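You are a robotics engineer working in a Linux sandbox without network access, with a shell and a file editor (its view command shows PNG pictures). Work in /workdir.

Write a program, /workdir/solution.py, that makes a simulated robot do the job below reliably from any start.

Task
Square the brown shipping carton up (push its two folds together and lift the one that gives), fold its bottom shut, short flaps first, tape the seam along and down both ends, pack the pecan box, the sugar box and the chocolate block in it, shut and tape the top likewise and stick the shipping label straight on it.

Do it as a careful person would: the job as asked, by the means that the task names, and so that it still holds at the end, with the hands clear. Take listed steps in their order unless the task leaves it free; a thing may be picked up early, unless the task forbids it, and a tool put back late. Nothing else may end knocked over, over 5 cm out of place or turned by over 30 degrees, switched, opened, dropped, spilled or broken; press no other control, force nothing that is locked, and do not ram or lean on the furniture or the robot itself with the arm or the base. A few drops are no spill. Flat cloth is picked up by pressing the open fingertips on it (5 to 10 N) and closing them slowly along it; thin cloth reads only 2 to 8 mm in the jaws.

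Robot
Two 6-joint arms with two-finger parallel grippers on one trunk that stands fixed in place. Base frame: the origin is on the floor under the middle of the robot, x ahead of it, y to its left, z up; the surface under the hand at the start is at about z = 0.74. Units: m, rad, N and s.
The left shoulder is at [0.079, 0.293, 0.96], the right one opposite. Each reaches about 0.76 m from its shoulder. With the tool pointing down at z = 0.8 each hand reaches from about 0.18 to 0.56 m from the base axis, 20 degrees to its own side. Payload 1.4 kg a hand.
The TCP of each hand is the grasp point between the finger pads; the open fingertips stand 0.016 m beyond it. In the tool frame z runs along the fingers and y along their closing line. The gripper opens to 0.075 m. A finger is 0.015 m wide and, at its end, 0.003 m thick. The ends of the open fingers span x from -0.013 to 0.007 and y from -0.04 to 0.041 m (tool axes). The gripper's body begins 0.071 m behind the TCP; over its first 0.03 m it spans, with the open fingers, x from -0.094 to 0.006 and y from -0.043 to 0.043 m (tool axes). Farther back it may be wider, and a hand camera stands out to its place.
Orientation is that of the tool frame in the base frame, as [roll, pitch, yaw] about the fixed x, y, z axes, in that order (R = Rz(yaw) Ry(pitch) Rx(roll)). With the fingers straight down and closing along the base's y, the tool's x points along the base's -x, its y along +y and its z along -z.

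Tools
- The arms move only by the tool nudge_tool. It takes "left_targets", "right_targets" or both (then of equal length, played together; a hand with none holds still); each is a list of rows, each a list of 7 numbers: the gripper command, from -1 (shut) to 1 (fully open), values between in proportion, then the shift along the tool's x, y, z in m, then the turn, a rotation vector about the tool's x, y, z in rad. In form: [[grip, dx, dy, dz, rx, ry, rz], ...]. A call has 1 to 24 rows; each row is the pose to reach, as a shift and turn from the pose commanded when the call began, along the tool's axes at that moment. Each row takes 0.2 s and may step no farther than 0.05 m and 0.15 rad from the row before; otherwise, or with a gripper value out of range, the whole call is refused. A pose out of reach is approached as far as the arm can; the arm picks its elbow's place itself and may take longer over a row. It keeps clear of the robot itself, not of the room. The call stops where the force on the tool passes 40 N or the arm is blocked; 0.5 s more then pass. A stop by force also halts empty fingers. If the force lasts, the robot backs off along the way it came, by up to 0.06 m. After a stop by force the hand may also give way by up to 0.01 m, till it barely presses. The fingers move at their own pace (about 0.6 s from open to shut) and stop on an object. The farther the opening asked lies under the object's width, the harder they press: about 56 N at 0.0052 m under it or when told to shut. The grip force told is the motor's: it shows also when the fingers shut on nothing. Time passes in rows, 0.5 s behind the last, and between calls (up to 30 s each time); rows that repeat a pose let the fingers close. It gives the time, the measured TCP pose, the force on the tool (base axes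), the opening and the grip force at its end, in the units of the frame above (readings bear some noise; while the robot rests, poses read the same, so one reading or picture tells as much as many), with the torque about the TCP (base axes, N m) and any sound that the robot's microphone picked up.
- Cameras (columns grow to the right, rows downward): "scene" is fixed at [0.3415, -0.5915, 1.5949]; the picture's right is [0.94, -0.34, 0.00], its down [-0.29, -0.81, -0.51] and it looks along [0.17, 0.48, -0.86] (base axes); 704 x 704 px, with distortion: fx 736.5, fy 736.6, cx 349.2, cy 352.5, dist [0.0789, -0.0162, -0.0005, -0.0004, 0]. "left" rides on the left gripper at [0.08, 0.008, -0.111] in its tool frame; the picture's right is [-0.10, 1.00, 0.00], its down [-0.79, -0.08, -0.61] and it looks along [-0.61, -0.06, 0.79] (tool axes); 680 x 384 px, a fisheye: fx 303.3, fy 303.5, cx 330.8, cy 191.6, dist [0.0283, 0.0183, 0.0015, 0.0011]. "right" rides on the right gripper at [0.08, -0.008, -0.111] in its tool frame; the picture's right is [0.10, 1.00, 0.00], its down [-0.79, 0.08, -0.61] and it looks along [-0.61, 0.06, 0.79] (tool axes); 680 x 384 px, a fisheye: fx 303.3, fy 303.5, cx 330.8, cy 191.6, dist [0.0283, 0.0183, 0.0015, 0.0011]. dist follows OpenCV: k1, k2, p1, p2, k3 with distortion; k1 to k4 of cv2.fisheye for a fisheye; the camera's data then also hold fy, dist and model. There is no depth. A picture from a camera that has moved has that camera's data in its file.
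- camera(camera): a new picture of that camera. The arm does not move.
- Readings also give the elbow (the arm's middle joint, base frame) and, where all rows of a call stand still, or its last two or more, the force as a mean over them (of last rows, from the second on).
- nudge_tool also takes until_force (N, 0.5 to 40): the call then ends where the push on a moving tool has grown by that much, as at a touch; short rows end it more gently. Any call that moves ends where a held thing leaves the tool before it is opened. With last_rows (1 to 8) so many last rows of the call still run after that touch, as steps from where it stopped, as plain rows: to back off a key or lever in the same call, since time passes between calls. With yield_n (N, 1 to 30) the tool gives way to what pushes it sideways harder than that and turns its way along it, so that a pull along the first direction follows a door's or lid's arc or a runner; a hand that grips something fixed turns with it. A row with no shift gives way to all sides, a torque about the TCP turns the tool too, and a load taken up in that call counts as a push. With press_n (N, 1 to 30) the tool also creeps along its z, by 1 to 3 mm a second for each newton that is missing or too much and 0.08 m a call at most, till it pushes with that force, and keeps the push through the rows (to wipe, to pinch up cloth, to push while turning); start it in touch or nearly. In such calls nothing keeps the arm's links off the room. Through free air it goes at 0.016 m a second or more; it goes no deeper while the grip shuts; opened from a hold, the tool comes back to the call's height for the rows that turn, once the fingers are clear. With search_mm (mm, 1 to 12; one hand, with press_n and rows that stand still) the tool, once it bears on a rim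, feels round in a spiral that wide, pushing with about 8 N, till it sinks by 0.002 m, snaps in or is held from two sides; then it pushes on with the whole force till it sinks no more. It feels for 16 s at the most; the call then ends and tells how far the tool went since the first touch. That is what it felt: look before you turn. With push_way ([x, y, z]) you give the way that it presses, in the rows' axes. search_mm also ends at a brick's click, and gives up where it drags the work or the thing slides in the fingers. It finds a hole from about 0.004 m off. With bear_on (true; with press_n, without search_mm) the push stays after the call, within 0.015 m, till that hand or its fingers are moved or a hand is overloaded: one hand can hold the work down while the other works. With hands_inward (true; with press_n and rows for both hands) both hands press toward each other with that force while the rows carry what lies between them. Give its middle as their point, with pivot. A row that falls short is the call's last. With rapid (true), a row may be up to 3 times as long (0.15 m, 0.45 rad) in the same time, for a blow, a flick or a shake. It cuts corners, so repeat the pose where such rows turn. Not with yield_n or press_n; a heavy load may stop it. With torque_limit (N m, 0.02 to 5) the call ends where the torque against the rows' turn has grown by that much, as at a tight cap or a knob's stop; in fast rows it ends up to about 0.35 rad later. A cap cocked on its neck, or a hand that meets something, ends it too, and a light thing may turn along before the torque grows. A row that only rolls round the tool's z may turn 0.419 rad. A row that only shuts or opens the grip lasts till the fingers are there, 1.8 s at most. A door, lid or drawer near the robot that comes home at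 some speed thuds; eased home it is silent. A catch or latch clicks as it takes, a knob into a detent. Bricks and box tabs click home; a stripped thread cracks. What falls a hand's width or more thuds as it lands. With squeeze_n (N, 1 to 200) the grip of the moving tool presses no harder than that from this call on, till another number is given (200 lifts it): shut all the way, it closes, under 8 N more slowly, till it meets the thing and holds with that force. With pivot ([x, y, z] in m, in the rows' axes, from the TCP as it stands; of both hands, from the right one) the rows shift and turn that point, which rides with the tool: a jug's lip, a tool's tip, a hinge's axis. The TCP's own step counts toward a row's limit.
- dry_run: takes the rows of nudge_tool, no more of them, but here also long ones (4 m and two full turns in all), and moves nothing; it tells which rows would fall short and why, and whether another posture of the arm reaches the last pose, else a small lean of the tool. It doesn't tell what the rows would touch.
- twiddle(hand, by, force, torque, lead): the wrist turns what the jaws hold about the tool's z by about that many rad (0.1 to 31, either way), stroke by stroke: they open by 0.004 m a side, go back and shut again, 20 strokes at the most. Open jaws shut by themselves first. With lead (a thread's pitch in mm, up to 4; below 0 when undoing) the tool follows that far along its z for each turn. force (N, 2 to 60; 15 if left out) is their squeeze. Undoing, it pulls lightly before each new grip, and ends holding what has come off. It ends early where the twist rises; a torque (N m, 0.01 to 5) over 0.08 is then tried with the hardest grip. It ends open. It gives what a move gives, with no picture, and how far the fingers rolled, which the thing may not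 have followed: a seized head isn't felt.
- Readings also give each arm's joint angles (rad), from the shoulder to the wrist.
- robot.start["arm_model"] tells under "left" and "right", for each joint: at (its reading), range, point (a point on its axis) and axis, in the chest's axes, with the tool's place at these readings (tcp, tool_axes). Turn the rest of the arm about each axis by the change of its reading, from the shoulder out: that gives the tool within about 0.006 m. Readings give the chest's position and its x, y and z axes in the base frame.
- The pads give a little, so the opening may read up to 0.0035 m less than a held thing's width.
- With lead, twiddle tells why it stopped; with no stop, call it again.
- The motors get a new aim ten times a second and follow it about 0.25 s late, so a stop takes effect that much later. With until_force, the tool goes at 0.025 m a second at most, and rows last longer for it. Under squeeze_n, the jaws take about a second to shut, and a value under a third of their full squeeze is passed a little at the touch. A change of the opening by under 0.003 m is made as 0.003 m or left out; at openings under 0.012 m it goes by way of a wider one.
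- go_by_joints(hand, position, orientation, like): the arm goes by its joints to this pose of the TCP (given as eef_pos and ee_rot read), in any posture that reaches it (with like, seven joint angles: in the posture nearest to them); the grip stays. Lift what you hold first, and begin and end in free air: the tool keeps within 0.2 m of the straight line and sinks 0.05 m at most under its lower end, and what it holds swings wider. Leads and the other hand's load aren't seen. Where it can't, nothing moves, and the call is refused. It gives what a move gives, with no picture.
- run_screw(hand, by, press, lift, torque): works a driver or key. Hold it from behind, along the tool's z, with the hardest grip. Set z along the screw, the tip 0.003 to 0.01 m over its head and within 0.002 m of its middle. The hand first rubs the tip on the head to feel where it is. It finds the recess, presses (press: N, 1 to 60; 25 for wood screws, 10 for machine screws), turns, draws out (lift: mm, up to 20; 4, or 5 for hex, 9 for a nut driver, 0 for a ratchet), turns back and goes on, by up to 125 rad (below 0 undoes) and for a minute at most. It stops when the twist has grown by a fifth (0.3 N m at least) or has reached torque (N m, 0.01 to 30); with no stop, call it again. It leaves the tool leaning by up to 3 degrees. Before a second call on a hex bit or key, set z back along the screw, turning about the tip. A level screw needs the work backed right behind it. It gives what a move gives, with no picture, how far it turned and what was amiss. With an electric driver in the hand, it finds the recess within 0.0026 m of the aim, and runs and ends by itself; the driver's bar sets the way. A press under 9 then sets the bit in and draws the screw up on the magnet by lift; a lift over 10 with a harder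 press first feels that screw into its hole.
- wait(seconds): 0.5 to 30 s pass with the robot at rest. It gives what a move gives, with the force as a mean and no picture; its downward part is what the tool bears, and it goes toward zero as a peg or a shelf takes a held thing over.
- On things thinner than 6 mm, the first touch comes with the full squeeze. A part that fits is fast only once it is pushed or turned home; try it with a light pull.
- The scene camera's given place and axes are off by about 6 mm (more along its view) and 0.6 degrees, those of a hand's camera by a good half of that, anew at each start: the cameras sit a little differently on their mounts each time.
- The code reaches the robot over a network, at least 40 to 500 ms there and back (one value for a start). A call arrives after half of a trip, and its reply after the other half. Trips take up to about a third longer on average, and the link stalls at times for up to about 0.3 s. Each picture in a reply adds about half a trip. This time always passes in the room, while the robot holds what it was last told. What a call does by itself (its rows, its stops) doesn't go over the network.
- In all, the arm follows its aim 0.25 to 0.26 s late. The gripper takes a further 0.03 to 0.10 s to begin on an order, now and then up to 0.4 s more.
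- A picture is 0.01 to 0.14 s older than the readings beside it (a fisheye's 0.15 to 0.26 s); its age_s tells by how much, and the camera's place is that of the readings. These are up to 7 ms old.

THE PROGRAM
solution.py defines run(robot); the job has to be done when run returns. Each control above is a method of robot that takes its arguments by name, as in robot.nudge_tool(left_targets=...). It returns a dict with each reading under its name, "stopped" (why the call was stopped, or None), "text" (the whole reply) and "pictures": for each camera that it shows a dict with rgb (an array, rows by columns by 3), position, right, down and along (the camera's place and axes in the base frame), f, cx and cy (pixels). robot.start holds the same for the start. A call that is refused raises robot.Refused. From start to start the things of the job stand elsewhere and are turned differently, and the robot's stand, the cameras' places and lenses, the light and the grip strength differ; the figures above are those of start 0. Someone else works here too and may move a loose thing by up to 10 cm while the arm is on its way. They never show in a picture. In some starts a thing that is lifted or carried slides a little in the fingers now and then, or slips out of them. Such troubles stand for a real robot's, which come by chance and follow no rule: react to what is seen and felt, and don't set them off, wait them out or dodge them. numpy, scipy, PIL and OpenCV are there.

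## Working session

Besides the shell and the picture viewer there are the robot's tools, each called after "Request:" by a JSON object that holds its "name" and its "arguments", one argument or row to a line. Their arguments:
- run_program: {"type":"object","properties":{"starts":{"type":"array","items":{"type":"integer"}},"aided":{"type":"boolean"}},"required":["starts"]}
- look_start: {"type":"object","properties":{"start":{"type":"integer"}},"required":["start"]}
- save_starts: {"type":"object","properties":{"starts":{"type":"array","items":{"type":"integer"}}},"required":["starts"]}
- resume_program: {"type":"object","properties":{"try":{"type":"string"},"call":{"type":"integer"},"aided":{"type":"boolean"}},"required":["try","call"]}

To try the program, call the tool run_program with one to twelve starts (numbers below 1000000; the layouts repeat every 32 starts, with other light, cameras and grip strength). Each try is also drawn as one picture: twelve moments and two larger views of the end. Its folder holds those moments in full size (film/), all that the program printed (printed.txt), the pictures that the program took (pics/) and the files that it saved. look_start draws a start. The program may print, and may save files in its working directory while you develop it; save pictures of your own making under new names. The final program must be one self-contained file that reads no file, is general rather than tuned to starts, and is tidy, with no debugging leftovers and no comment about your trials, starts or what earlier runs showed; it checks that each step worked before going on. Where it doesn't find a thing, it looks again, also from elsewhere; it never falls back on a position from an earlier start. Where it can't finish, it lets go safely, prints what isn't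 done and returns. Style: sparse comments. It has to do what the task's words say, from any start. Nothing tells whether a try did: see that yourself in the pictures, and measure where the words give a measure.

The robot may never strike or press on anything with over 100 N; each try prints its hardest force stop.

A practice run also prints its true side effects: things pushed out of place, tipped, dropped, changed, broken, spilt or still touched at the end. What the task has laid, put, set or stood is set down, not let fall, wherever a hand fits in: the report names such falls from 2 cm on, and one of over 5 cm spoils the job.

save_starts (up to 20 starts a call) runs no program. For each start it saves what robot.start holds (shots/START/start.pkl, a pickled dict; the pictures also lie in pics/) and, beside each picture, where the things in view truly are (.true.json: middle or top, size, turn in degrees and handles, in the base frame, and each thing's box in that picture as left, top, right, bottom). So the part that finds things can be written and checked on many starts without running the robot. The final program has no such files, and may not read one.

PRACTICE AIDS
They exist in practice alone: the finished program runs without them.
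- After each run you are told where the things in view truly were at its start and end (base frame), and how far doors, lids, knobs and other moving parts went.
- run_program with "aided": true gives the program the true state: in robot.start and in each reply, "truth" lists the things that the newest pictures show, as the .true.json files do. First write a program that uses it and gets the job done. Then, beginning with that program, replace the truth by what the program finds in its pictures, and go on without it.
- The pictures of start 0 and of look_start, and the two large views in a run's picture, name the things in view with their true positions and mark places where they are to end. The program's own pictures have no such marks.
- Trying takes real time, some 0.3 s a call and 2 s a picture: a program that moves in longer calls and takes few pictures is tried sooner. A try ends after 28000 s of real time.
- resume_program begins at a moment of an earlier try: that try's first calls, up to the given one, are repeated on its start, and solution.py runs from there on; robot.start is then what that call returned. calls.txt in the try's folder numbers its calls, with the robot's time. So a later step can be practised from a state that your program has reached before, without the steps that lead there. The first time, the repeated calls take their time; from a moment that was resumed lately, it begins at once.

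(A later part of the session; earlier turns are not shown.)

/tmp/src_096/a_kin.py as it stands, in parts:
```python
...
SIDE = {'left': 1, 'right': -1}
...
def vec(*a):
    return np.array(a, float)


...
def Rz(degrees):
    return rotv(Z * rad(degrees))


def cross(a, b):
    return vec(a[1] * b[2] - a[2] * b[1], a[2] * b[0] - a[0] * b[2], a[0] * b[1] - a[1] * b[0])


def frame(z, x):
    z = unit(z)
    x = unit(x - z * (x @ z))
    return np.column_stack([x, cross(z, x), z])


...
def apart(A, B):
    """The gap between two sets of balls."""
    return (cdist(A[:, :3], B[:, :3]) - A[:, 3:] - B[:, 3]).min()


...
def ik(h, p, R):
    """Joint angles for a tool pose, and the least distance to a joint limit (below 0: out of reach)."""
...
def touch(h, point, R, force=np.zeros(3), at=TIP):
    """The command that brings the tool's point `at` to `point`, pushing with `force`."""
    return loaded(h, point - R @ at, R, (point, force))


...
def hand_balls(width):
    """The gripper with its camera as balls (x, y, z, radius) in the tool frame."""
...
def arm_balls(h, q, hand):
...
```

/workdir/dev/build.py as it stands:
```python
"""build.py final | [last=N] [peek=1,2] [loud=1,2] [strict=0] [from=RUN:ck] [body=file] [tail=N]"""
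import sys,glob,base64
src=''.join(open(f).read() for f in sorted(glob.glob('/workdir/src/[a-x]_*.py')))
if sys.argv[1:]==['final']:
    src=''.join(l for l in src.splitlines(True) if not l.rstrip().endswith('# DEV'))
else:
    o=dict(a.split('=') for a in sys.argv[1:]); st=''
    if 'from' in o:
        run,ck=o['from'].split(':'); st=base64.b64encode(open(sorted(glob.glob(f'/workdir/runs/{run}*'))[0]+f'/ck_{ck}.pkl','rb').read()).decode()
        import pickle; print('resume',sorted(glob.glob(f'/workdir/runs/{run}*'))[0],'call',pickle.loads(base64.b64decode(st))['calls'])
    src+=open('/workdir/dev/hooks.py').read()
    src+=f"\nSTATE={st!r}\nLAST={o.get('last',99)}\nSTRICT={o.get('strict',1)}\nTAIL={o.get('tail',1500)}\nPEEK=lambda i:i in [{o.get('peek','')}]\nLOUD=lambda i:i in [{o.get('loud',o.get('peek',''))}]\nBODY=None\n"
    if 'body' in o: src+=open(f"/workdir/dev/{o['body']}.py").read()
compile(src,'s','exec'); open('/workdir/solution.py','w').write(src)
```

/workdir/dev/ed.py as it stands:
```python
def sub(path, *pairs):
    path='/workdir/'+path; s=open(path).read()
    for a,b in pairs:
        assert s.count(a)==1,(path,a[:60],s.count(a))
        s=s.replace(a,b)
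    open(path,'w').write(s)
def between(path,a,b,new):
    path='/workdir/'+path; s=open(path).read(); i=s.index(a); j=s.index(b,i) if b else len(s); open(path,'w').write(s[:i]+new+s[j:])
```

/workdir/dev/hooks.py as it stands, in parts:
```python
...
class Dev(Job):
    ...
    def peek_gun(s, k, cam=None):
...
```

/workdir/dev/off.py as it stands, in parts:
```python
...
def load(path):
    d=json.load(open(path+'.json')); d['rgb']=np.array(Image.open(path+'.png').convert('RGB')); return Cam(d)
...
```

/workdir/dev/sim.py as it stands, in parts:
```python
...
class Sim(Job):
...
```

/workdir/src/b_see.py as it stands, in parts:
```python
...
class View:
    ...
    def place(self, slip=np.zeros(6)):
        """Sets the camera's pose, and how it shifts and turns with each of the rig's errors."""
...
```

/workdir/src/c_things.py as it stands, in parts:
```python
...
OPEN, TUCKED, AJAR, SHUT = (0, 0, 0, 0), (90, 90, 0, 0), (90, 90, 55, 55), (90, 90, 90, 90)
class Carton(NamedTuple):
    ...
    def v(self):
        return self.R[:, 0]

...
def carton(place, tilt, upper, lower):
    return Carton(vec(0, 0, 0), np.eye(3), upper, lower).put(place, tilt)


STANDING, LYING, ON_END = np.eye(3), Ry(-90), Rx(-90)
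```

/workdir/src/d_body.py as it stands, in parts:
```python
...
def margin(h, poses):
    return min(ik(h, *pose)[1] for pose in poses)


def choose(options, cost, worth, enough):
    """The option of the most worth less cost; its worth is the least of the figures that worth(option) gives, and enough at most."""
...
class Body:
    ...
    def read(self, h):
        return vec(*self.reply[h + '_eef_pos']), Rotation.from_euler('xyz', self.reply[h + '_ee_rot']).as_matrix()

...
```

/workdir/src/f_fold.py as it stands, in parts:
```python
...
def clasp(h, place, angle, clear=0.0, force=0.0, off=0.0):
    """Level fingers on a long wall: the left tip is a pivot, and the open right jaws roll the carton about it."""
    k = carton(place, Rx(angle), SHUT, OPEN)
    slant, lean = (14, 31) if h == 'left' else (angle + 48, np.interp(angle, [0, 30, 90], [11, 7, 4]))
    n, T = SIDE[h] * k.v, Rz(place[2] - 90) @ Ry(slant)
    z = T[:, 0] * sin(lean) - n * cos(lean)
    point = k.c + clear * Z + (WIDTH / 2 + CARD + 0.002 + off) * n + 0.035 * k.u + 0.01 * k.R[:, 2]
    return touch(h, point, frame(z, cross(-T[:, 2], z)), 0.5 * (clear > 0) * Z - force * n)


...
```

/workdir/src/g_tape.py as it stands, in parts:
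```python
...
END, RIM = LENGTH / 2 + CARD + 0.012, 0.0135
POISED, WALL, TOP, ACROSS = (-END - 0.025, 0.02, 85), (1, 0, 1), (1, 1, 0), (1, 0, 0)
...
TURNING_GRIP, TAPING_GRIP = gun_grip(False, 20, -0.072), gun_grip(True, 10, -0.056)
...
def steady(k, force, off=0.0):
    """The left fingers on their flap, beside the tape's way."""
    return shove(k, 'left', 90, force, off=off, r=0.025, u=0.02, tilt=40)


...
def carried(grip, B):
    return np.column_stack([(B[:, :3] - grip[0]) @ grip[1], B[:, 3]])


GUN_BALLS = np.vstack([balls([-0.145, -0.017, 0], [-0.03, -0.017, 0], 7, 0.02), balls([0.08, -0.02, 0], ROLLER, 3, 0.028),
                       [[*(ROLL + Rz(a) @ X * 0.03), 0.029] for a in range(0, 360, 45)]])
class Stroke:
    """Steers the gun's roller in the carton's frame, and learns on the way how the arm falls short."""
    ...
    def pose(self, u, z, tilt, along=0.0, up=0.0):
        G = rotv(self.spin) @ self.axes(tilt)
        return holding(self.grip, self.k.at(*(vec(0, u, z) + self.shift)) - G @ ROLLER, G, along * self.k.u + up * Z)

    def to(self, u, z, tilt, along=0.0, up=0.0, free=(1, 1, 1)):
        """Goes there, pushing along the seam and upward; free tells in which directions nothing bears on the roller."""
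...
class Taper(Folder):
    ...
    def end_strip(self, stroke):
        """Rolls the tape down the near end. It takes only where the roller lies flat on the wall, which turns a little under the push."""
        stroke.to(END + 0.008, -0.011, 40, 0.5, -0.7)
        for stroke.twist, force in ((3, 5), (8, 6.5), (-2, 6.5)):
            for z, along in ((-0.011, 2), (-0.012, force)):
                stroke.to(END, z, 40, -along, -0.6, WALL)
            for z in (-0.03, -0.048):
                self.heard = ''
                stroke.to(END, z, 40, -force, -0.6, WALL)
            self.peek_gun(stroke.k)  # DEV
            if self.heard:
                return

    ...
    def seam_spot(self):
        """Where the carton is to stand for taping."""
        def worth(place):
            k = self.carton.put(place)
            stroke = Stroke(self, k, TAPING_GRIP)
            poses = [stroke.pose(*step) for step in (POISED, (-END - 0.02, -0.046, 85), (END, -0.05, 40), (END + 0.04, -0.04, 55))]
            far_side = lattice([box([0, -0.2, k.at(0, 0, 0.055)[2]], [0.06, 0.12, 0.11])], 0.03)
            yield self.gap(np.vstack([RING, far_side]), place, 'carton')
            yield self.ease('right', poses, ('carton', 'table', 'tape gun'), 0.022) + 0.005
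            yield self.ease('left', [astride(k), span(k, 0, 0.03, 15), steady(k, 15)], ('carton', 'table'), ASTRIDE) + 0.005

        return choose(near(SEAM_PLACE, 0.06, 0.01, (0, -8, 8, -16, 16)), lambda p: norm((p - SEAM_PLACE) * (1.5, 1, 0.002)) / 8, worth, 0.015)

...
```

```bash
cd /workdir; cat > /tmp/e1.py <<'EOF'
exec(open('dev/ed.py').read())
sub('src/g_tape.py',
("""                stroke.to(END, z, 40, -force, -0.6, WALL)
            self.peek_gun(stroke.k)  # DEV
""", """                stroke.to(END, z, 40, -force, -0.6, WALL)
                self.peek_gun(stroke.k)  # DEV
"""))
EOF
python3 /tmp/e1.py; python3 dev/build.py peek=4,10 loud=99 strict=0 tail=500; python3 dev/sim.py 0; python3 dev/sim.py 3 one=1; time bash dev/all.sh
```

```text
the right hand has no free way to [ 0.36 -0.1   0.89]
0 calls 162 rows 1088 pics 57 8s  FAIL[5] the right hand has no free way to [ 0.36 -0.1   0.89] @roll_on_end:405 approach:151 travel:195 dev/sim.py", line 91, in <module>
    try: job.work()
         ~~~~~~~~^^
  File "/workdir/src/x_job.py", line 29, in work
    step()
    ~~~~^^
  File "/workdir/src/f_fold.py", line 427, in turn_over
    self.roll_on_end()
    ~~~~~~~~~~~~~~~~^^
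  File "/workdir/src/f_fold.py", line 404, in roll_on_end
    with self.handling(carton(goal - vec(0.02, 0, 0), ON_END, OPEN, SHUT), k.put(goal)):
         ~~~~~~~~~~~~~^^^^^^^^^^^^^^^^^^^^^^^^^^^^^^^^^^^^^^^^^^^^^^^^^^^^^^^^^^^^^^^^^
    self.gen.throw(value)
    ~~~~~~~~~~~~~~^^^^^^^
RuntimeError: generator raised StopIteration

the right hand has no free way to [ 0.36 -0.1   0.89]
3 calls 186 rows 1204 pics 69 7s  FAIL[5] the right hand has no free way to [ 0.36 -0.1   0.89] @roll_on_end:405 approach:151 travel:195 dev/sim.py", line 91, in <module>
    try: job.work()
         ~~~~~~~~^^
  File "/workdir/src/x_job.py", line 29, in work
    step()
    ~~~~^^
  File "/workdir/src/f_fold.py", line 427, in turn_over
    self.roll_on_end()
    ~~~~~~~~~~~~~~~~^^
  File "/workdir/src/f_fold.py", line 404, in roll_on_end
    with self.handling(carton(goal - vec(0.02, 0, 0), ON_END, OPEN, SHUT), k.put(goal)):
         ~~~~~~~~~~~~~^^^^^^^^^^^^^^^^^^^^^^^^^^^^^^^^^^^^^^^^^^^^^^^^^^^^^^^^^^^^^^^^^
    self.gen.throw(value)
    ~~~~~~~~~~~~~~^^^^^^^
RuntimeError: generator raised StopIteration

0 calls 162 rows 1088 pics 57 8s  FAIL[5] the right hand has no free way to [ 0.36 -0.1   0.89] @roll_on_end:405 approach:151 travel:195 dev/sim.py", line 91, in <module>
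1 calls 162 rows 1055 pics 57 7s  FAIL[5] the right hand has no free way to [ 0.36 -0.11  0.89] @roll_on_end:405 approach:151 travel:195 dev/sim.py", line 91, in <module>
2 calls 162 rows 1066 pics 57 6s  FAIL[5] the right hand has no free way to [ 0.36 -0.1   0.89] @roll_on_end:405 approach:151 travel:195 dev/sim.py", line 91, in <module>
3 calls 162 rows 1060 pics 57 7s  FAIL[5] the right hand has no free way to [ 0.36 -0.1   0.89] @roll_on_end:405 approach:151 travel:195 dev/sim.py", line 91, in <module>
4 [1]square carton in sugar box -3; [1]part_walls r tape gun -2; [1]handling carton in sugar box -1 FAIL[5] the right hand has no free way to [ 0.36 -0.1   0.89] @roll_on_end:405 approach:151 travel:195 dev/sim.py", line 91, in <module>
5 calls 162 rows 1052 pics 57 5s  FAIL[5] the right hand has no free way to [ 0.36 -0.1   0.89] @roll_on_end:405 approach:151 travel:195 dev/sim.py", line 91, in <module>
6 [1]square carton in sugar box -2; [1]part_walls r tape gun -8 FAIL[5] the right hand has no free way to [ 0.36 -0.1   0.89] @roll_on_end:405 approach:151 travel:195 dev/sim.py", line 91, in <module>
7 calls 162 rows 1061 pics 57 7s  FAIL[5] the right hand has no free way to [ 0.36 -0.1   0.89] @roll_on_end:405 approach:151 travel:195 dev/sim.py", line 91, in <module>
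8 calls 162 rows 1064 pics 57 9s  FAIL[5] the right hand has no free way to [ 0.36 -0.1   0.89] @roll_on_end:405 approach:151 travel:195 dev/sim.py", line 91, in <module>
9 calls 161 rows 1051 pics 57 12s  FAIL[5] the right hand has no free way to [ 0.36 -0.1   0.89] @roll_on_end:405 approach:151 travel:195 dev/sim.py", line 91, in <module>
10 calls 162 rows 1065 pics 57 7s  FAIL[5] the right hand has no free way to [ 0.36 -0.1   0.89] @roll_on_end:405 approach:151 travel:195 dev/sim.py", line 91, in <module>
11 calls 162 rows 1067 pics 57 6s  FAIL[5] the right hand has no free way to [ 0.36 -0.1   0.89] @roll_on_end:405 approach:151 travel:195 dev/sim.py", line 91, in <module>
12 calls 162 rows 1061 pics 57 5s  FAIL[5] the right hand has no free way to [ 0.36 -0.1   0.89] @roll_on_end:405 approach:151 travel:195 dev/sim.py", line 91, in <module>
13 calls 163 rows 1061 pics 57 7s  FAIL[5] the right hand has no free way to [ 0.36 -0.12  0.89] @roll_on_end:405 approach:151 travel:195 dev/sim.py", line 91, in <module>
14 calls 162 rows 1027 pics 57 5s  FAIL[5] the right hand has no free way to [ 0.36 -0.1   0.89] @roll_on_end:405 approach:151 travel:195 dev/sim.py", line 91, in <module>
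15 [1]square carton in sugar box -3 FAIL[5] the right hand has no free way to [ 0.36 -0.1   0.89] @roll_on_end:405 approach:151 travel:195 dev/sim.py", line 91, in <module>
16 calls 162 rows 1063 pics 57 5s  FAIL[5] the right hand has no free way to [ 0.36 -0.1   0.89] @roll_on_end:405 approach:151 travel:195 dev/sim.py", line 91, in <module>
17 calls 163 rows 1064 pics 57 6s  FAIL[5] the right hand has no free way to [ 0.36 -0.12  0.89] @roll_on_end:405 approach:151 travel:195 dev/sim.py", line 91, in <module>
18 calls 162 rows 1052 pics 57 5s  FAIL[5] the right hand has no free way to [ 0.36 -0.1   0.89] @roll_on_end:405 approach:151 travel:195 dev/sim.py", line 91, in <module>
19 [1]part_walls r tape gun -3 FAIL[5] the right hand has no free way to [ 0.36 -0.1   0.89] @roll_on_end:405 approach:151 travel:195 dev/sim.py", line 91, in <module>
20 calls 162 rows 1049 pics 57 5s  FAIL[5] the right hand has no free way to [ 0.36 -0.1   0.89] @roll_on_end:405 approach:151 travel:195 dev/sim.py", line 91, in <module>
21 calls 162 rows 1067 pics 57 5s  FAIL[5] the right hand has no free way to [ 0.36 -0.1   0.89] @roll_on_end:405 approach:151 travel:195 dev/sim.py", line 91, in <module>
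22 [1]part_walls r sugar box -4 FAIL[5] the right hand has no free way to [ 0.34 -0.11  0.89] @roll_on_end:405 approach:151 travel:195 dev/sim.py", line 91, in <module>
23 [1]square carton in chocolate block -1; [1]part_walls r sugar box -7
24 calls 154 rows 999 pics 51 7s  FAIL[5] the right hand has no free way to [ 0.36 -0.1   0.89] @roll_on_end:405 approach:151 travel:195 dev/sim.py", line 91, in <module>
25 [1]square carton in sugar box -3 FAIL[5] the right hand has no free way to [ 0.36 -0.11  0.89] @roll_on_end:405 approach:151 travel:195 dev/sim.py", line 91, in <module>
26 [1]part_walls r tape gun -4 FAIL[5] the right hand has no free way to [ 0.36 -0.1   0.89] @roll_on_end:405 approach:151 travel:195 dev/sim.py", line 91, in <module>
27 [1]part_walls r tape gun -3 FAIL[5] the right hand has no free way to [ 0.36 -0.1   0.89] @roll_on_end:405 approach:151 travel:195 dev/sim.py", line 91, in <module>
28 [1]part_walls r tape gun -2 FAIL[5] the right hand has no free way to [ 0.36 -0.1   0.89] @roll_on_end:405 approach:151 travel:195 dev/sim.py", line 91, in <module>
29 [1]part_walls r tape gun -1 FAIL[5] the right hand has no free way to [ 0.36 -0.1   0.89] @roll_on_end:405 approach:151 travel:195 dev/sim.py", line 91, in <module>
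30 [1]part_walls r tape gun -3 FAIL[5] the right hand has no free way to [ 0.36 -0.1   0.89] @roll_on_end:405 approach:151 travel:195 dev/sim.py", line 91, in <module>
31 calls 162 rows 1044 pics 57 7s  FAIL[5] the right hand has no free way to [ 0.36 -0.1   0.89] @roll_on_end:405 approach:151 travel:195 dev/sim.py", line 91, in <module>
real	2m1.571s
user	3m56.774s
sys	0m0.172s
```

```bash
cd /workdir; cat > /tmp/t.py <<'EOF'
exec(open('/workdir/dev/lib.py').read())
for x,y in ((0.43,0),(0.45,0),(0.47,0),(0.45,0.03),(0.45,-0.03),(0.49,0.02)):
    print(x,y,' '.join('%d:%.2f/%.2f'%(yaw,*[margin(h,[clasp(h,vec(x,y,yaw),0,off=0.03),clasp(h,vec(x,y,yaw),0,0,7)]) for h in SIDE]) for yaw in (55,60,65,68,72,76,80,85,90,95)))
EOF
python3 /tmp/t.py; grep -h -A3 "^CK 5 " runs/09[0-6]*/printed.txt | grep -o "" | head -0; for f in runs/09[3-6]*/printed.txt; do grep -B30 "^CK 5 " $f | grep "saw k" | tail -1 | cut -c1-110; done
```

```text
0.43 0 55:0.09/-0.18 60:0.08/-0.15 65:0.11/-0.09 68:0.14/-0.04 72:0.19/0.04 76:0.26/0.12 80:0.30/0.22 85:0.15/0.30 90:0.02/0.19 95:-0.10/0.12
0.45 0 55:-0.04/-0.11 60:0.08/-0.08 65:0.11/-0.02 68:0.14/0.03 72:0.20/0.10 76:0.26/0.18 80:0.32/0.28 85:0.22/0.29 90:0.09/0.19 95:-0.02/0.12
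0.47 0 55:-0.30/-0.05 60:0.08/-0.02 65:0.11/0.05 68:0.14/0.09 72:0.20/0.16 76:0.26/0.23 80:0.33/0.33 85:0.28/0.29 90:0.16/0.19 95:0.05/0.12
0.45 0.03 55:-0.58/-0.05 60:0.08/-0.04 65:0.08/0.00 68:0.10/0.04 72:0.14/0.10 76:0.19/0.16 80:0.25/0.24 85:0.28/0.36 90:0.13/0.27 95:0.00/0.18
0.45 -0.03 55:0.08/-0.17 60:0.11/-0.11 65:0.16/-0.01 68:0.20/0.04 72:0.26/0.12 76:0.33/0.23 80:0.31/0.31 85:0.19/0.20 90:0.08/0.13 95:-0.03/-0.44
0.49 0.02 55:-0.49/0.03 60:0.08/0.06 65:0.09/0.11 68:0.12/0.15 72:0.16/0.21 76:0.22/0.28 80:0.28/0.36 85:0.37/0.34 90:0.25/0.23 95:0.13/0.15
#272 saw k (450 -6 70) sk0 [90 90 89 89] 0.93 3.2 | c(443 0 876) y70 th87 bb90 fb90 lb90 rb92
#260 saw k (451 5 70) sk0 [90 90 90 89] 0.89 3.0 | c(459 5 876) y71 th87 bb90 fb90 lb90 rb90
#351 saw k (454 9 77) sk-2 [90 90 90 90] 0.81 3.2 | c(459 7 876) y76 th87 bb90 fb90 lb92 rb90
#300 saw k (452 -32 70) sk-1 [90 90 90 89] 0.87 3.0 | c(461 -29 876) y70 th87 bb90 fb90 lb90 rb92
#259 saw k (448 6 69) sk0 [90 90 88 89] 0.93 2.4 | c(446 3 876) y69 th87 bb90 fb90 lb91 rb90
#285 saw k (446 2 69) sk0 [90 90 90 90] 0.89 2.9 | c(441 -1 876) y69 th87 bb90 fb90 lb91 rb90
#262 saw k (460 11 68) sk-2 [90 90 89 91] 0.90 2.9 | c(464 -6 876) y67 th87 bb90 fb90 lb92 rb90
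#319 saw k (456 13 69) sk-1 [90 90 88 91] 0.93 2.9 | c(465 -3 876) y67 th87 bb90 fb90 lb90 rb91
#320 saw k (462 13 69) sk0 [90 90 88 91] 0.88 3.1 | c(468 7 876) y69 th87 bb90 fb90 lb91 rb90
#313 saw k (459 11 43) sk1 [90 90 56 58] 0.23 3.2 | c(441 -11 876) y69 th87 bb90 fb90 lb94 rb90
#263 saw k (449 4 69) sk0 [90 90 90 91] 0.92 2.9 | c(454 2 876) y70 th87 bb90 fb90 lb90 rb90
#286 saw k (450 -18 70) sk0 [90 90 89 89] 0.90 2.5 | c(452 -11 876) y71 th87 bb90 fb90 lb92 rb90
#274 saw k (460 9 69) sk0 [90 90 58 62] 0.74 2.5 | c(474 13 876) y70 th87 bb90 fb90 lb90 rb91
```

```bash
cd /workdir; cat > /tmp/e1.py <<'EOF'
exec(open('dev/ed.py').read())
sub('src/f_fold.py',
("""    return touch(h, point, frame(z, cross(-T[:, 2], z)), 0.5""", """    return touch(h, point, Rz(np.clip(place[2], 74, 84) - place[2]) @ frame(z, cross(-T[:, 2], z)), 0.5"""))
EOF
python3 /tmp/e1.py; python3 dev/build.py peek=4,10 loud=99 strict=0 tail=500; python3 /tmp/t.py;  python3 dev/sim.py 3 one=1 | cut -c1-400; bash dev/all.sh | cut -c1-250
```

```text
0.43 0 55:0.22/-0.02 60:0.23/0.01 65:0.23/0.03 68:0.23/0.05 72:0.22/0.06 76:0.26/0.12 80:0.30/0.22 85:0.17/0.32 90:0.14/0.31 95:0.11/0.29
0.45 0 55:0.22/0.05 60:0.23/0.07 65:0.23/0.09 68:0.23/0.11 72:0.23/0.13 76:0.26/0.18 80:0.32/0.28 85:0.24/0.31 90:0.21/0.30 95:0.18/0.29
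0.47 0 55:0.22/0.11 60:0.22/0.13 65:0.23/0.15 68:0.23/0.16 72:0.23/0.18 76:0.26/0.23 80:0.33/0.33 85:0.30/0.31 90:0.27/0.30 95:0.24/0.29
0.45 0.03 55:0.16/0.05 60:0.16/0.07 65:0.17/0.09 68:0.16/0.11 72:0.16/0.12 76:0.19/0.16 80:0.25/0.24 85:0.30/0.34 90:0.27/0.37 95:0.24/0.38
0.45 -0.03 55:0.29/0.07 60:0.29/0.09 65:0.30/0.12 68:0.29/0.13 72:0.29/0.16 76:0.33/0.23 80:0.31/0.31 85:0.21/0.22 90:0.18/0.21 95:0.15/0.20
0.49 0.02 55:0.18/0.17 60:0.18/0.19 65:0.19/0.20 68:0.19/0.21 72:0.19/0.23 76:0.22/0.28 80:0.28/0.36 85:0.35/0.36 90:0.35/0.35 95:0.34/0.34
3 calls 435 rows 2893 pics 166 13s 
4 [1]square carton in sugar box -3; [1]part_walls r tape gun -2; [1]handling carton in sugar box -1
6 [1]square carton in sugar box -2; [1]part_walls r tape gun -8
15 [1]square carton in sugar box -3
19 [1]part_walls r tape gun -3
22 [1]part_walls r sugar box -4
23 [1]square carton in chocolate block -1; [1]part_walls r sugar box -7
25 [1]square carton in sugar box -3
26 [1]part_walls r tape gun -4; [10]run_strip arms -16; [10]end_strip arms -19; [10]cut_strip arms -14
27 [1]part_walls r tape gun -3
28 [1]part_walls r tape gun -2
29 [1]part_walls r tape gun -1
30 [1]part_walls r tape gun -3
```

```bash
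cd /workdir; cat > dev/sim_extra.py <<'EOF'
_old=Sim.seam_spot
def _ss(s):
    p=_old(s); print('   seam',s.stage,p.round(3),round(choose.most,4)); return p
Sim.seam_spot=_ss
EOF
python3 dev/sim.py 26 13 22 4 0 23 | cut -c1-300; rm dev/sim_extra.py; python3 - <<'EOF'
import pickle
L=pickle.load(open('/workdir/dev/layouts.pkl','rb'))
print({k:v.round(3).tolist() for k,v in L[26].items()})
EOF
```

```text
   seam 4 [ 0.45  0.   65.  ] 0.015
   seam 10 [ 0.44  0.   49.  ] 0.0106
26 calls 385 rows 2665 pics 145 13s [1]part_walls r tape gun -4; [10]run_strip arms -16; [10]end_strip arms -19; [10]cut_strip arms -14
   seam 4 [ 0.45 -0.02 65.  ] 0.0125
   seam 10 [ 0.45  0.   65.  ] 0.0144
13 calls 393 rows 2713 pics 145 13s 
   seam 4 [ 0.44 -0.02 57.  ] 0.0113
   seam 10 [ 0.45 -0.03 65.  ] 0.0112
22 calls 377 rows 2553 pics 139 15s [1]part_walls r sugar box -4
   seam 4 [ 0.45  0.   65.  ] 0.015
   seam 10 [ 0.45  0.   65.  ] 0.015
4 calls 395 rows 2694 pics 148 17s [1]square carton in sugar box -3; [1]part_walls r tape gun -2; [1]handling carton in sugar box -1
   seam 4 [ 0.45  0.   65.  ] 0.015
   seam 10 [ 0.45  0.   65.  ] 0.015
0 calls 388 rows 2652 pics 142 15s 
   seam 4 [ 0.46 -0.02 65.  ] 0.0119
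   seam 10 [ 0.45  0.   65.  ] 0.015
23 calls 382 rows 2615 pics 145 17s [1]square carton in chocolate block -1; [1]part_walls r sugar box -7
{'pecan box': [0.358, 0.32, 3.0], 'sugar box': [0.267, -0.337, -73.0], 'chocolate block': [0.329, 0.24, 8.0], 'label': [0.505, 0.27, -3.0], 'flat carton': [0.381, -0.029, -21.161], 'tape gun': [0.515, -0.389, 13.235], 'leaflet': [0.608, -0.042, 1.185]}
```

```bash
cd /workdir; cat > /tmp/t.py <<'EOF'
exec(open('/workdir/dev/lib.py').read())
for yaw in (49,53,57,61,65,69,73):
    k=carton(vec(0.45,0,yaw),STANDING,SHUT,SHUT); st=Stroke(None,k,TAPING_GRIP)
    L=arm_balls('left',ik('left',*steady(k,0))[0],hand_balls(0))
    print(yaw,[round(1e3*apart(L,arm_balls('right',ik('right',*st.pose(*s))[0],np.vstack([hand_balls(0.022),carried(TAPING_GRIP,GUN_BALLS)])))) for s in ((-0.09,RIM,85),(-0.03,RIM,68),(0.03,RIM,55),(0.1,RIM,42),(END,-0.011,40),(END,-0.048,40),(END,-0.048,55))], round(margin('right',[st.pose(*POISED)]),2))
EOF
python3 /tmp/t.py
```

```text
49 [68, 23, 14, 0, -21, -17, 3] 0.88
53 [72, 25, 15, 16, -3, 2, 23] 0.81
57 [74, 28, 16, 32, 19, 22, 44] 0.74
61 [77, 31, 18, 47, 41, 43, 51] 0.68
65 [80, 34, 18, 44, 55, 59, 49] 0.61
69 [82, 37, 20, 42, 53, 57, 48] 0.55
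73 [83, 40, 22, 40, 51, 55, 48] 0.44
```

```bash
cd /workdir; sed -i 's/(0, -8, 8, -16, 16)), lambda p: norm/(0, -4, 4, -8, 8, 16)), lambda p: norm/' src/g_tape.py; python3 dev/build.py peek=4,10 loud=99 strict=0 tail=500; cat > dev/sim_extra.py <<'EOF'
_old=Sim.seam_spot
def _ss(s):
    p=_old(s); print('   seam',s.stage,p.round(3),round(choose.most,4)); return p
Sim.seam_spot=_ss
EOF
python3 dev/sim.py 26 22 | cut -c1-300; rm dev/sim_extra.py; cp -r src /tmp/src_097
```

```text
   seam 4 [ 0.45  0.   65.  ] 0.015
   seam 10 [ 0.42  0.02 57.  ] 0.0085
26 calls 385 rows 2666 pics 145 14s [1]part_walls r tape gun -4; [10]cut_strip r trunk -2
   seam 4 [ 0.44 -0.02 69.  ] 0.0117
   seam 10 [ 0.44 -0.02 69.  ] 0.0117
22 calls 377 rows 2553 pics 139 15s [1]part_walls r sugar box -4
```

Request:
{"name": "run_program", "arguments": {
  "starts": [8,10,11,12,14,16,19,13,17,18],
  "aided": true
}}

```text
start 8: the program ran to its end; ended at 1680 s after 1006 calls; force stops 1, the hardest at 40 N; side effects: kit carton back top is still touched; kit carton front top is still touched; picture: runs/097_start8/film.png
truly, at the start (base frame, m): brown shipping carton middle [0.495, 0.065, 0.742], turned -64.0 degrees; pecan box middle [0.423, 0.44, 0.762], turned -96.0 degrees; brown shipping carton inside top [0.45, 0.044, 0.823], turned -64.0 degrees; sugar box middle [0.407, -0.242, 0.762], turned -80.0 degrees; chocolate block middle [0.458, 0.279, 0.753], turned -103.0 degrees; shipping label middle [0.637, 0.336, 0.815], turned -81.0 degrees; brown shipping carton left bottom flap middle [0.398, 0.052, 0.748], turned to 0.0 degrees (shut 90.0, open 0.0); brown shipping carton front bottom flap middle [0.408, 0.023, 0.742], turned to 0.0 degrees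 (shut 90.0, open 0.0); brown shipping carton left wall middle [0.482, 0.092, 0.748], turned to 2.0 degrees (shut 90.0, open 0.0); brown shipping carton back bottom flap middle [0.477, -0.121, 0.751], turned to 0.0 degrees (shut 90.0, open 0.0); brown shipping carton right bottom flap middle [0.493, -0.146, 0.745], turned to -0.0 degrees (shut 90.0, open 0.0); brown shipping carton left top flap middle [0.565, 0.132, 0.748], turned to 0.0 degrees (shut 90.0, open 0.0); brown shipping carton front top flap middle [0.582, 0.106, 0.742], turned to 0.0 degrees (shut 90.0, open 0.0); brown shipping carton back wall middle [0.564, -0.079, 0.751], turned to 178.0 degrees (shut 90.0, open 0.0); brown shipping carton right wall middle [0.577, -0.107, 0.745], turned to 2.0 degrees (shut 90.0, open 0.0); label feeder middle [0.662, 0.34, 0.777], turned -81.0 degrees
truly, at the end (base frame, m): brown shipping carton middle [0.285, -0.141, 0.79], turned 178.0 degrees; pecan box middle [0.244, -0.011, 0.751], turned 176.0 degrees; sugar box middle [0.233, -0.081, 0.748], turned -179.0 degrees; shipping label middle [0.637, 0.336, 0.815], turned -81.0 degrees; brown shipping carton front top flap middle [0.263, -0.136, 0.883], turned to 6.6 degrees (shut 90.0, open 0.0); brown shipping carton back top flap middle [0.267, 0.057, 0.866], turned to -55.5 degrees (shut 90.0, open 0.0); red tape gun middle [0.48, -0.353, 0.769], turned 99.0 degrees; brown shipping carton left top flap middle [0.341, -0.063, 0.858], turned to 87.6 degrees (shut 90.0, open 0.0); brown shipping carton back wall middle [0.284, 0.023, 0.789], turned to 92.4 degrees (shut 90.0, open 0.0); brown shipping carton left wall middle [0.393, -0.062, 0.815], turned to 87.6 degrees (shut 90.0, open 0.0); brown shipping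 carton right top flap middle [0.196, -0.055, 0.839], turned to 65.9 degrees (shut 90.0, open 0.0); brown shipping carton front bottom flap middle [0.299, -0.1, 0.736], turned to 90.0 degrees (shut 90.0, open 0.0); label feeder middle [0.662, 0.34, 0.777], turned -81.0 degrees; brown shipping carton right wall middle [0.176, -0.055, 0.763], turned to 87.6 degrees (shut 90.0, open 0.0)
truly, parts that move: brown shipping carton left bottom flap turns from 90 (shut) to 0 (open) degrees: 0 at the start, 0 to 148.6 on the way, 89.7 at the end; brown shipping carton front bottom flap turns from 90 (shut) to 0 (open) degrees: 0 at the start, -1.5 to 90.4 on the way, 90 at the end; brown shipping carton left wall turns from 90 (shut) to 0 (open) degrees: 2 at the start, 2 to 135 on the way, 87.6 at the end; brown shipping carton back bottom flap turns from 90 (shut) to 0 (open) degrees: 0 at the start, -19.2 to 90.3 on the way, 90 at the end; brown shipping carton right bottom flap turns from 90 (shut) to 0 (open) degrees: -0 at the start, -0 to 149 on the way, 89.7 at the end; brown shipping carton left top flap turns from 90 (shut) to 0 (open) degrees: 0 at the start, -1.5 to 147.8 on the way, 87.6 at the end; brown shipping carton front top flap turns from 90 (shut) to 0 (open) degrees: 0 at the start, -1 to 33.3 on the way, 6.6 at the end; brown shipping carton back wall turns from 90 (shut) to 0 (open) degrees: 178 at the start, 45 to 178 on the way, 92.4 at the end
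.6 | c(285 -59 789) y88 th87 tilt13 bb90 bt-56 fb90 ft7 lb90 lt88 rt66
shut and tape the top: the carton is not as expected
#999 work:2115 seal:1805 __exit__:162 handling:1045 see_carton:1019
Not done: shut and tape the top; stick the label on; put the tape gun back
                                                                                                                                                                                                                                                                                                                                                                                                                                                                                                                                                                                                                                                                                                                                                                                                                                                                                                                                                                                                                                                                                                                                                                                                                                                                                                                                                                                                                                                                                                                                                                                                                                                                                                                                                                    
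d
FAIL gun: stopped in row 10 (right hand): the force on the tool passed its limit at 40 N (the readings are from after the stop); the commanded pose is now the m
FAIL handling: the right hand cannot reach [ 0.47 -0.07  1.03]
FAIL shut and tape the top: the carton is not as expected
FAIL handling: the tape does not take
FAIL shut and tape the top: the carton is not as expected
FAIL handling: the right hand cannot reach [ 0.47 -0.07  1.02]
FAIL shut and tape the top: the carton is not as expected
calls 1006 time 1680 real 3618

start 10: the program ran to its end; ended at 1020 s after 624 calls; force stops 0; side effects: none; picture: runs/097_start10/film.png
truly, at the start (base frame, m): brown shipping carton middle [0.402, 0.057, 0.742], turned -82.0 degrees; pecan box middle [0.449, 0.386, 0.762], turned -100.0 degrees; brown shipping carton inside top [0.353, 0.049, 0.823], turned -82.0 degrees; sugar box middle [0.401, -0.325, 0.762], turned -86.0 degrees; chocolate block middle [0.408, 0.248, 0.753], turned 94.0 degrees; shipping label middle [0.607, 0.24, 0.815], turned -110.0 degrees; brown shipping carton back bottom flap middle [0.33, -0.116, 0.751], turned to 0.0 degrees (shut 90.0, open 0.0); brown shipping carton front bottom flap middle [0.306, 0.043, 0.742], turned to 0.0 degrees (shut 90.0, open 0.0); brown shipping carton left bottom flap middle [0.306, 0.073, 0.748], turned to 0.0 degrees (shut 90.0, open 0.0); brown shipping carton right bottom flap middle [0.338, -0.145, 0.745], turned to -0.0 degrees (shut 90.0, open 0.0); brown shipping carton back wall middle [0.425, -0.102, 0.751], turned to 178.0 degrees (shut 90.0, open 0.0); brown shipping carton left wall middle [0.397, 0.086, 0.748], turned to 2.0 degrees (shut 90.0, open 0.0); brown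 shipping carton right wall middle [0.429, -0.132, 0.745], turned to 2.0 degrees (shut 90.0, open 0.0); brown shipping carton left top flap middle [0.489, 0.1, 0.748], turned to 0.0 degrees (shut 90.0, open 0.0); brown shipping carton back top flap middle [0.52, -0.088, 0.751], turned to 0.0 degrees (shut 90.0, open 0.0); brown shipping carton front top flap middle [0.497, 0.071, 0.742], turned to 0.0 degrees (shut 90.0, open 0.0)
truly, at the end (base frame, m): brown shipping carton middle [0.42, -0.076, 0.797], turned 152.0 degrees; shipping label middle [0.446, -0.042, 0.855], turned -119.0 degrees; red tape gun middle [0.624, -0.382, 0.769], turned 8.0 degrees; brown shipping carton right top flap middle [0.396, 0.029, 0.849], turned to 89.8 degrees (shut 90.0, open 0.0); brown shipping carton right wall middle [0.361, 0.049, 0.797], turned to 90.6 degrees (shut 90.0, open 0.0); brown shipping carton back top flap middle [0.48, 0.032, 0.853], turned to 90.0 degrees (shut 90.0, open 0.0); brown shipping carton back wall middle [0.499, 0.067, 0.797], turned to 89.4 degrees (shut 90.0, open 0.0); brown shipping carton front top flap middle [0.439, -0.04, 0.853], turned to 90.1 degrees (shut 90.0, open 0.0); brown shipping carton left top flap middle [0.522, -0.037, 0.849], turned to 89.8 degrees (shut 90.0, open 0.0); label feeder middle [0.632, 0.231, 0.777], turned -110.0 degrees; brown shipping carton front bottom flap middle [0.439, -0.04, 0.742], turned to 90.0 degrees (shut 90.0, open 0.0); brown shipping carton left wall middle [0.558, -0.057, 0.797], turned to 90.6 degrees (shut 90.0, open 0.0)
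truly, parts that move: brown shipping carton back bottom flap turns from 90 (shut) to 0 (open) degrees: 0 at the start, -18.3 to 90.3 on the way, 90 at the end; brown shipping carton front bottom flap turns from 90 (shut) to 0 (open) degrees: 0 at the start, -1.5 to 90.4 on the way, 90 at the end; brown shipping carton left bottom flap turns from 90 (shut) to 0 (open) degrees: 0 at the start, 0 to 149.6 on the way, 89.7 at the end; brown shipping carton right bottom flap turns from 90 (shut) to 0 (open) degrees: -0 at the start, -0 to 146 on the way, 89.7 at the end; brown shipping carton back wall turns from 90 (shut) to 0 (open) degrees: 178 at the start, 45 to 178 on the way, 89.4 at the end; brown shipping carton left wall turns from 90 (shut) to 0 (open) degrees: 2 at the start, 2 to 135 on the way, 90.6 at the end; brown shipping carton right wall turns from 90 (shut) to 0 (open) degrees: 2 at the start, 2 to 135 on the way, 90.6 at the end; brown shipping carton left top flap turns from 90 (shut) to 0 (open) degrees: 0 at the start, -0.8 to 133.9 on the way, 89.8 at the end
-1] f[0 0 1]
#610 saw tape gu (566 -334 50) e(9 21 3) 0.83 2.0
#612 saw tape gu (566 -333 50) e(9 22 3) 0.77 0.8
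#616 gripped tape gun 0.0217 l(337 215 986) F[ 0  0 -1] f[-1  0  0] r(536 -395 754) F[0 0 0] f[-2  1  0]
#624 saw tape gu (632 -364 10) e(8 18 2) 0.91 1.7
                                                                                                                                                                                                                                                                                                                                                                                                                                                                                                                                                                                                                                                                                                                                                                                                                                                                                                                                                                                                                                                                                                                                                                                                                                                                                                                                                                                                                                                                                                                                                                                                                                                                                                                                                                                                                                                                                                                                                                                                                                                                                                                                                                                                                                  
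[0]
[1]
[2]
[3]
[4]
[5]
[6]
[7]
[8]
[9]
[10]
[11]
[12]
calls 624 time 1020 real 2181

start 11: the program ran to its end; ended at 1013 s after 625 calls; force stops 0; side effects: none; picture: runs/097_start11/film.png
truly, at the start (base frame, m): brown shipping carton middle [0.482, 0.103, 0.742], turned -66.0 degrees; pecan box middle [0.505, 0.355, 0.762], turned -88.0 degrees; brown shipping carton inside top [0.437, 0.083, 0.823], turned -66.0 degrees; sugar box middle [0.373, -0.268, 0.762], turned -101.0 degrees; chocolate block middle [0.41, 0.292, 0.753], turned -95.0 degrees; shipping label middle [0.617, 0.354, 0.815], turned -61.0 degrees; brown shipping carton front bottom flap middle [0.395, 0.063, 0.742], turned to 0.0 degrees (shut 90.0, open 0.0); brown shipping carton left bottom flap middle [0.386, 0.092, 0.748], turned to 0.0 degrees (shut 90.0, open 0.0); brown shipping carton back bottom flap middle [0.461, -0.082, 0.751], turned to 0.0 degrees (shut 90.0, open 0.0); brown shipping carton right bottom flap middle [0.477, -0.108, 0.745], turned to -0.0 degrees (shut 90.0, open 0.0); brown shipping carton left wall middle [0.47, 0.13, 0.748], turned to 2.0 degrees (shut 90.0, open 0.0); brown shipping carton back wall middle [0.548, -0.042, 0.751], turned to 178.0 degrees (shut 90.0, open 0.0); brown shipping carton right wall middle [0.561, -0.07, 0.745], turned to 2.0 degrees (shut 90.0, open 0.0); brown shipping carton left top flap middle [0.554, 0.169, 0.748], turned to 0.0 degrees (shut 90.0, open 0.0); brown shipping carton front top flap middle [0.57, 0.143, 0.742], turned to 0.0 degrees (shut 90.0, open 0.0); brown shipping carton back top flap middle [0.636, -0.003, 0.751], turned to 0.0 degrees (shut 90.0, open 0.0)
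truly, at the end (base frame, m): brown shipping carton middle [0.416, -0.085, 0.797], turned 150.0 degrees; shipping label middle [0.439, -0.044, 0.855], turned -121.0 degrees; brown shipping carton right top flap middle [0.397, 0.02, 0.849], turned to 89.8 degrees (shut 90.0, open 0.0); red tape gun middle [0.655, -0.347, 0.769], turned 12.0 degrees; brown shipping carton right wall middle [0.362, 0.042, 0.797], turned to 90.7 degrees (shut 90.0, open 0.0); brown shipping carton back top flap middle [0.48, 0.02, 0.853], turned to 90.0 degrees (shut 90.0, open 0.0); brown shipping carton back wall middle [0.5, 0.055, 0.797], turned to 89.3 degrees (shut 90.0, open 0.0); brown shipping carton front top flap middle [0.437, -0.05, 0.853], turned to 90.1 degrees (shut 90.0, open 0.0); brown shipping carton left top flap middle [0.52, -0.05, 0.849], turned to 89.8 degrees (shut 90.0, open 0.0); brown shipping carton front bottom flap middle [0.437, -0.05, 0.742], turned to 90.0 degrees (shut 90.0, open 0.0); brown shipping carton left wall middle [0.555, -0.071, 0.797], turned to 90.7 degrees (shut 90.0, open 0.0); label feeder middle [0.64, 0.367, 0.777], turned -61.0 degrees
truly, parts that move: brown shipping carton front bottom flap turns from 90 (shut) to 0 (open) degrees: 0 at the start, -0.3 to 90.5 on the way, 90 at the end; brown shipping carton left bottom flap turns from 90 (shut) to 0 (open) degrees: 0 at the start, 0 to 151.8 on the way, 89.7 at the end; brown shipping carton back bottom flap turns from 90 (shut) to 0 (open) degrees: 0 at the start, -16.4 to 90.3 on the way, 90 at the end; brown shipping carton right bottom flap turns from 90 (shut) to 0 (open) degrees: -0 at the start, -0 to 148.9 on the way, 89.7 at the end; brown shipping carton left wall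 turns from 90 (shut) to 0 (open) degrees: 2 at the start, 2 to 135 on the way, 90.7 at the end; brown shipping carton back wall turns from 90 (shut) to 0 (open) degrees: 178 at the start, 45 to 178 on the way, 89.3 at the end; brown shipping carton right wall turns from 90 (shut) to 0 (open) degrees: 2 at the start, 2 to 135 on the way, 90.7 at the end; brown shipping carton left top flap turns from 90 (shut) to 0 (open) degrees: 0 at the start, -1.5 to 134 on the way, 89.8 at the end
e 991 real 2151
#610 saw tape gu (563 -331 60) e(3 23 2) 0.86 1.8
#613 saw tape gu (567 -331 60) e(7 23 2) 0.79 0.8
#617 gripped tape gun 0.0219 l(333 203 982) F[0 0 1] f[0 0 0] r(549 -398 757) F[ 0  0 -1] f[-2 -1  0]
#625 saw tape gu (660 -329 13) e(5 18 1) 0.86 1.2
                                                                                                                                                                                                                                                                                                                                                                                                                                                                                                                                                                                                                                                                                                                                                                                                                                                                                                                                                                                                                                                                                                                                                                                                                                                                                                                                                                                                                                                                                                                                                                                                                                                                                                         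                                                                                                                                                                                                                                                                                                                                                                                                                                                                                                                         
[0]
[1]
[2]
[3]
[4]
[5]
[6]
[7]
[8]
[9]
[10]
[11]
[12]
calls 625 time 1012 real 2187

start 12: the program ran to its end; ended at 1330 s after 1052 calls; force stops 0; side effects: none; picture: runs/097_start12/film.png
truly, at the start (base frame, m): brown shipping carton middle [0.485, 0.027, 0.742], turned -103.0 degrees; pecan box middle [0.489, 0.34, 0.762], turned -67.0 degrees; brown shipping carton inside top [0.437, 0.039, 0.823], turned -103.0 degrees; sugar box middle [0.389, -0.291, 0.762], turned -112.0 degrees; chocolate block middle [0.384, 0.326, 0.753], turned 99.0 degrees; shipping label middle [0.629, 0.371, 0.815], turned -121.0 degrees; brown shipping carton right bottom flap middle [0.352, -0.137, 0.745], turned to -0.0 degrees (shut 90.0, open 0.0); brown shipping carton back bottom flap middle [0.355, -0.107, 0.751], turned to 0.0 degrees (shut 90.0, open 0.0); brown shipping carton back wall middle [0.449, -0.128, 0.751], turned to 178.0 degrees (shut 90.0, open 0.0); red tape gun middle [0.615, -0.309, 0.769], turned 7.0 degrees; brown shipping carton back top flap middle [0.543, -0.15, 0.751], turned to 0.0 degrees (shut 90.0, open 0.0)
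truly, at the end (base frame, m): brown shipping carton middle [0.321, -0.056, 0.797], turned 92.0 degrees; pecan box middle [0.446, -0.027, 0.77], turned 89.0 degrees; sugar box middle [0.377, 0.007, 0.769], turned -87.0 degrees; chocolate block middle [0.373, -0.087, 0.76], turned 90.0 degrees; shipping label middle [0.629, 0.371, 0.815], turned -121.0 degrees; brown shipping carton right top flap middle [0.398, 0.059, 0.89], turned to 1.4 degrees (shut 90.0, open 0.0); brown shipping carton left top flap middle [0.406, -0.162, 0.89], turned to 1.5 degrees (shut 90.0, open 0.0); brown shipping carton front top flap middle [0.324, -0.056, 0.894], turned to 5.1 degrees (shut 90.0, open 0.0); brown shipping carton right wall middle [0.398, 0.061, 0.797], turned to 88.3 degrees (shut 90.0, open 0.0); brown shipping carton left wall middle [0.406, -0.163, 0.797], turned to 88.3 degrees (shut 90.0, open 0.0); brown shipping carton back top flap middle [0.484, -0.046, 0.894], turned to -0.1 degrees (shut 90.0, open 0.0); brown shipping carton left bottom flap middle [0.404, -0.122, 0.745], turned to 89.7 degrees (shut 90.0, open 0.0); brown shipping carton back wall middle [0.484, -0.046, 0.797], turned to 91.7 degrees (shut 90.0, open 0.0); red tape gun middle [0.553, -0.291, 0.769], turned 74.0 degrees
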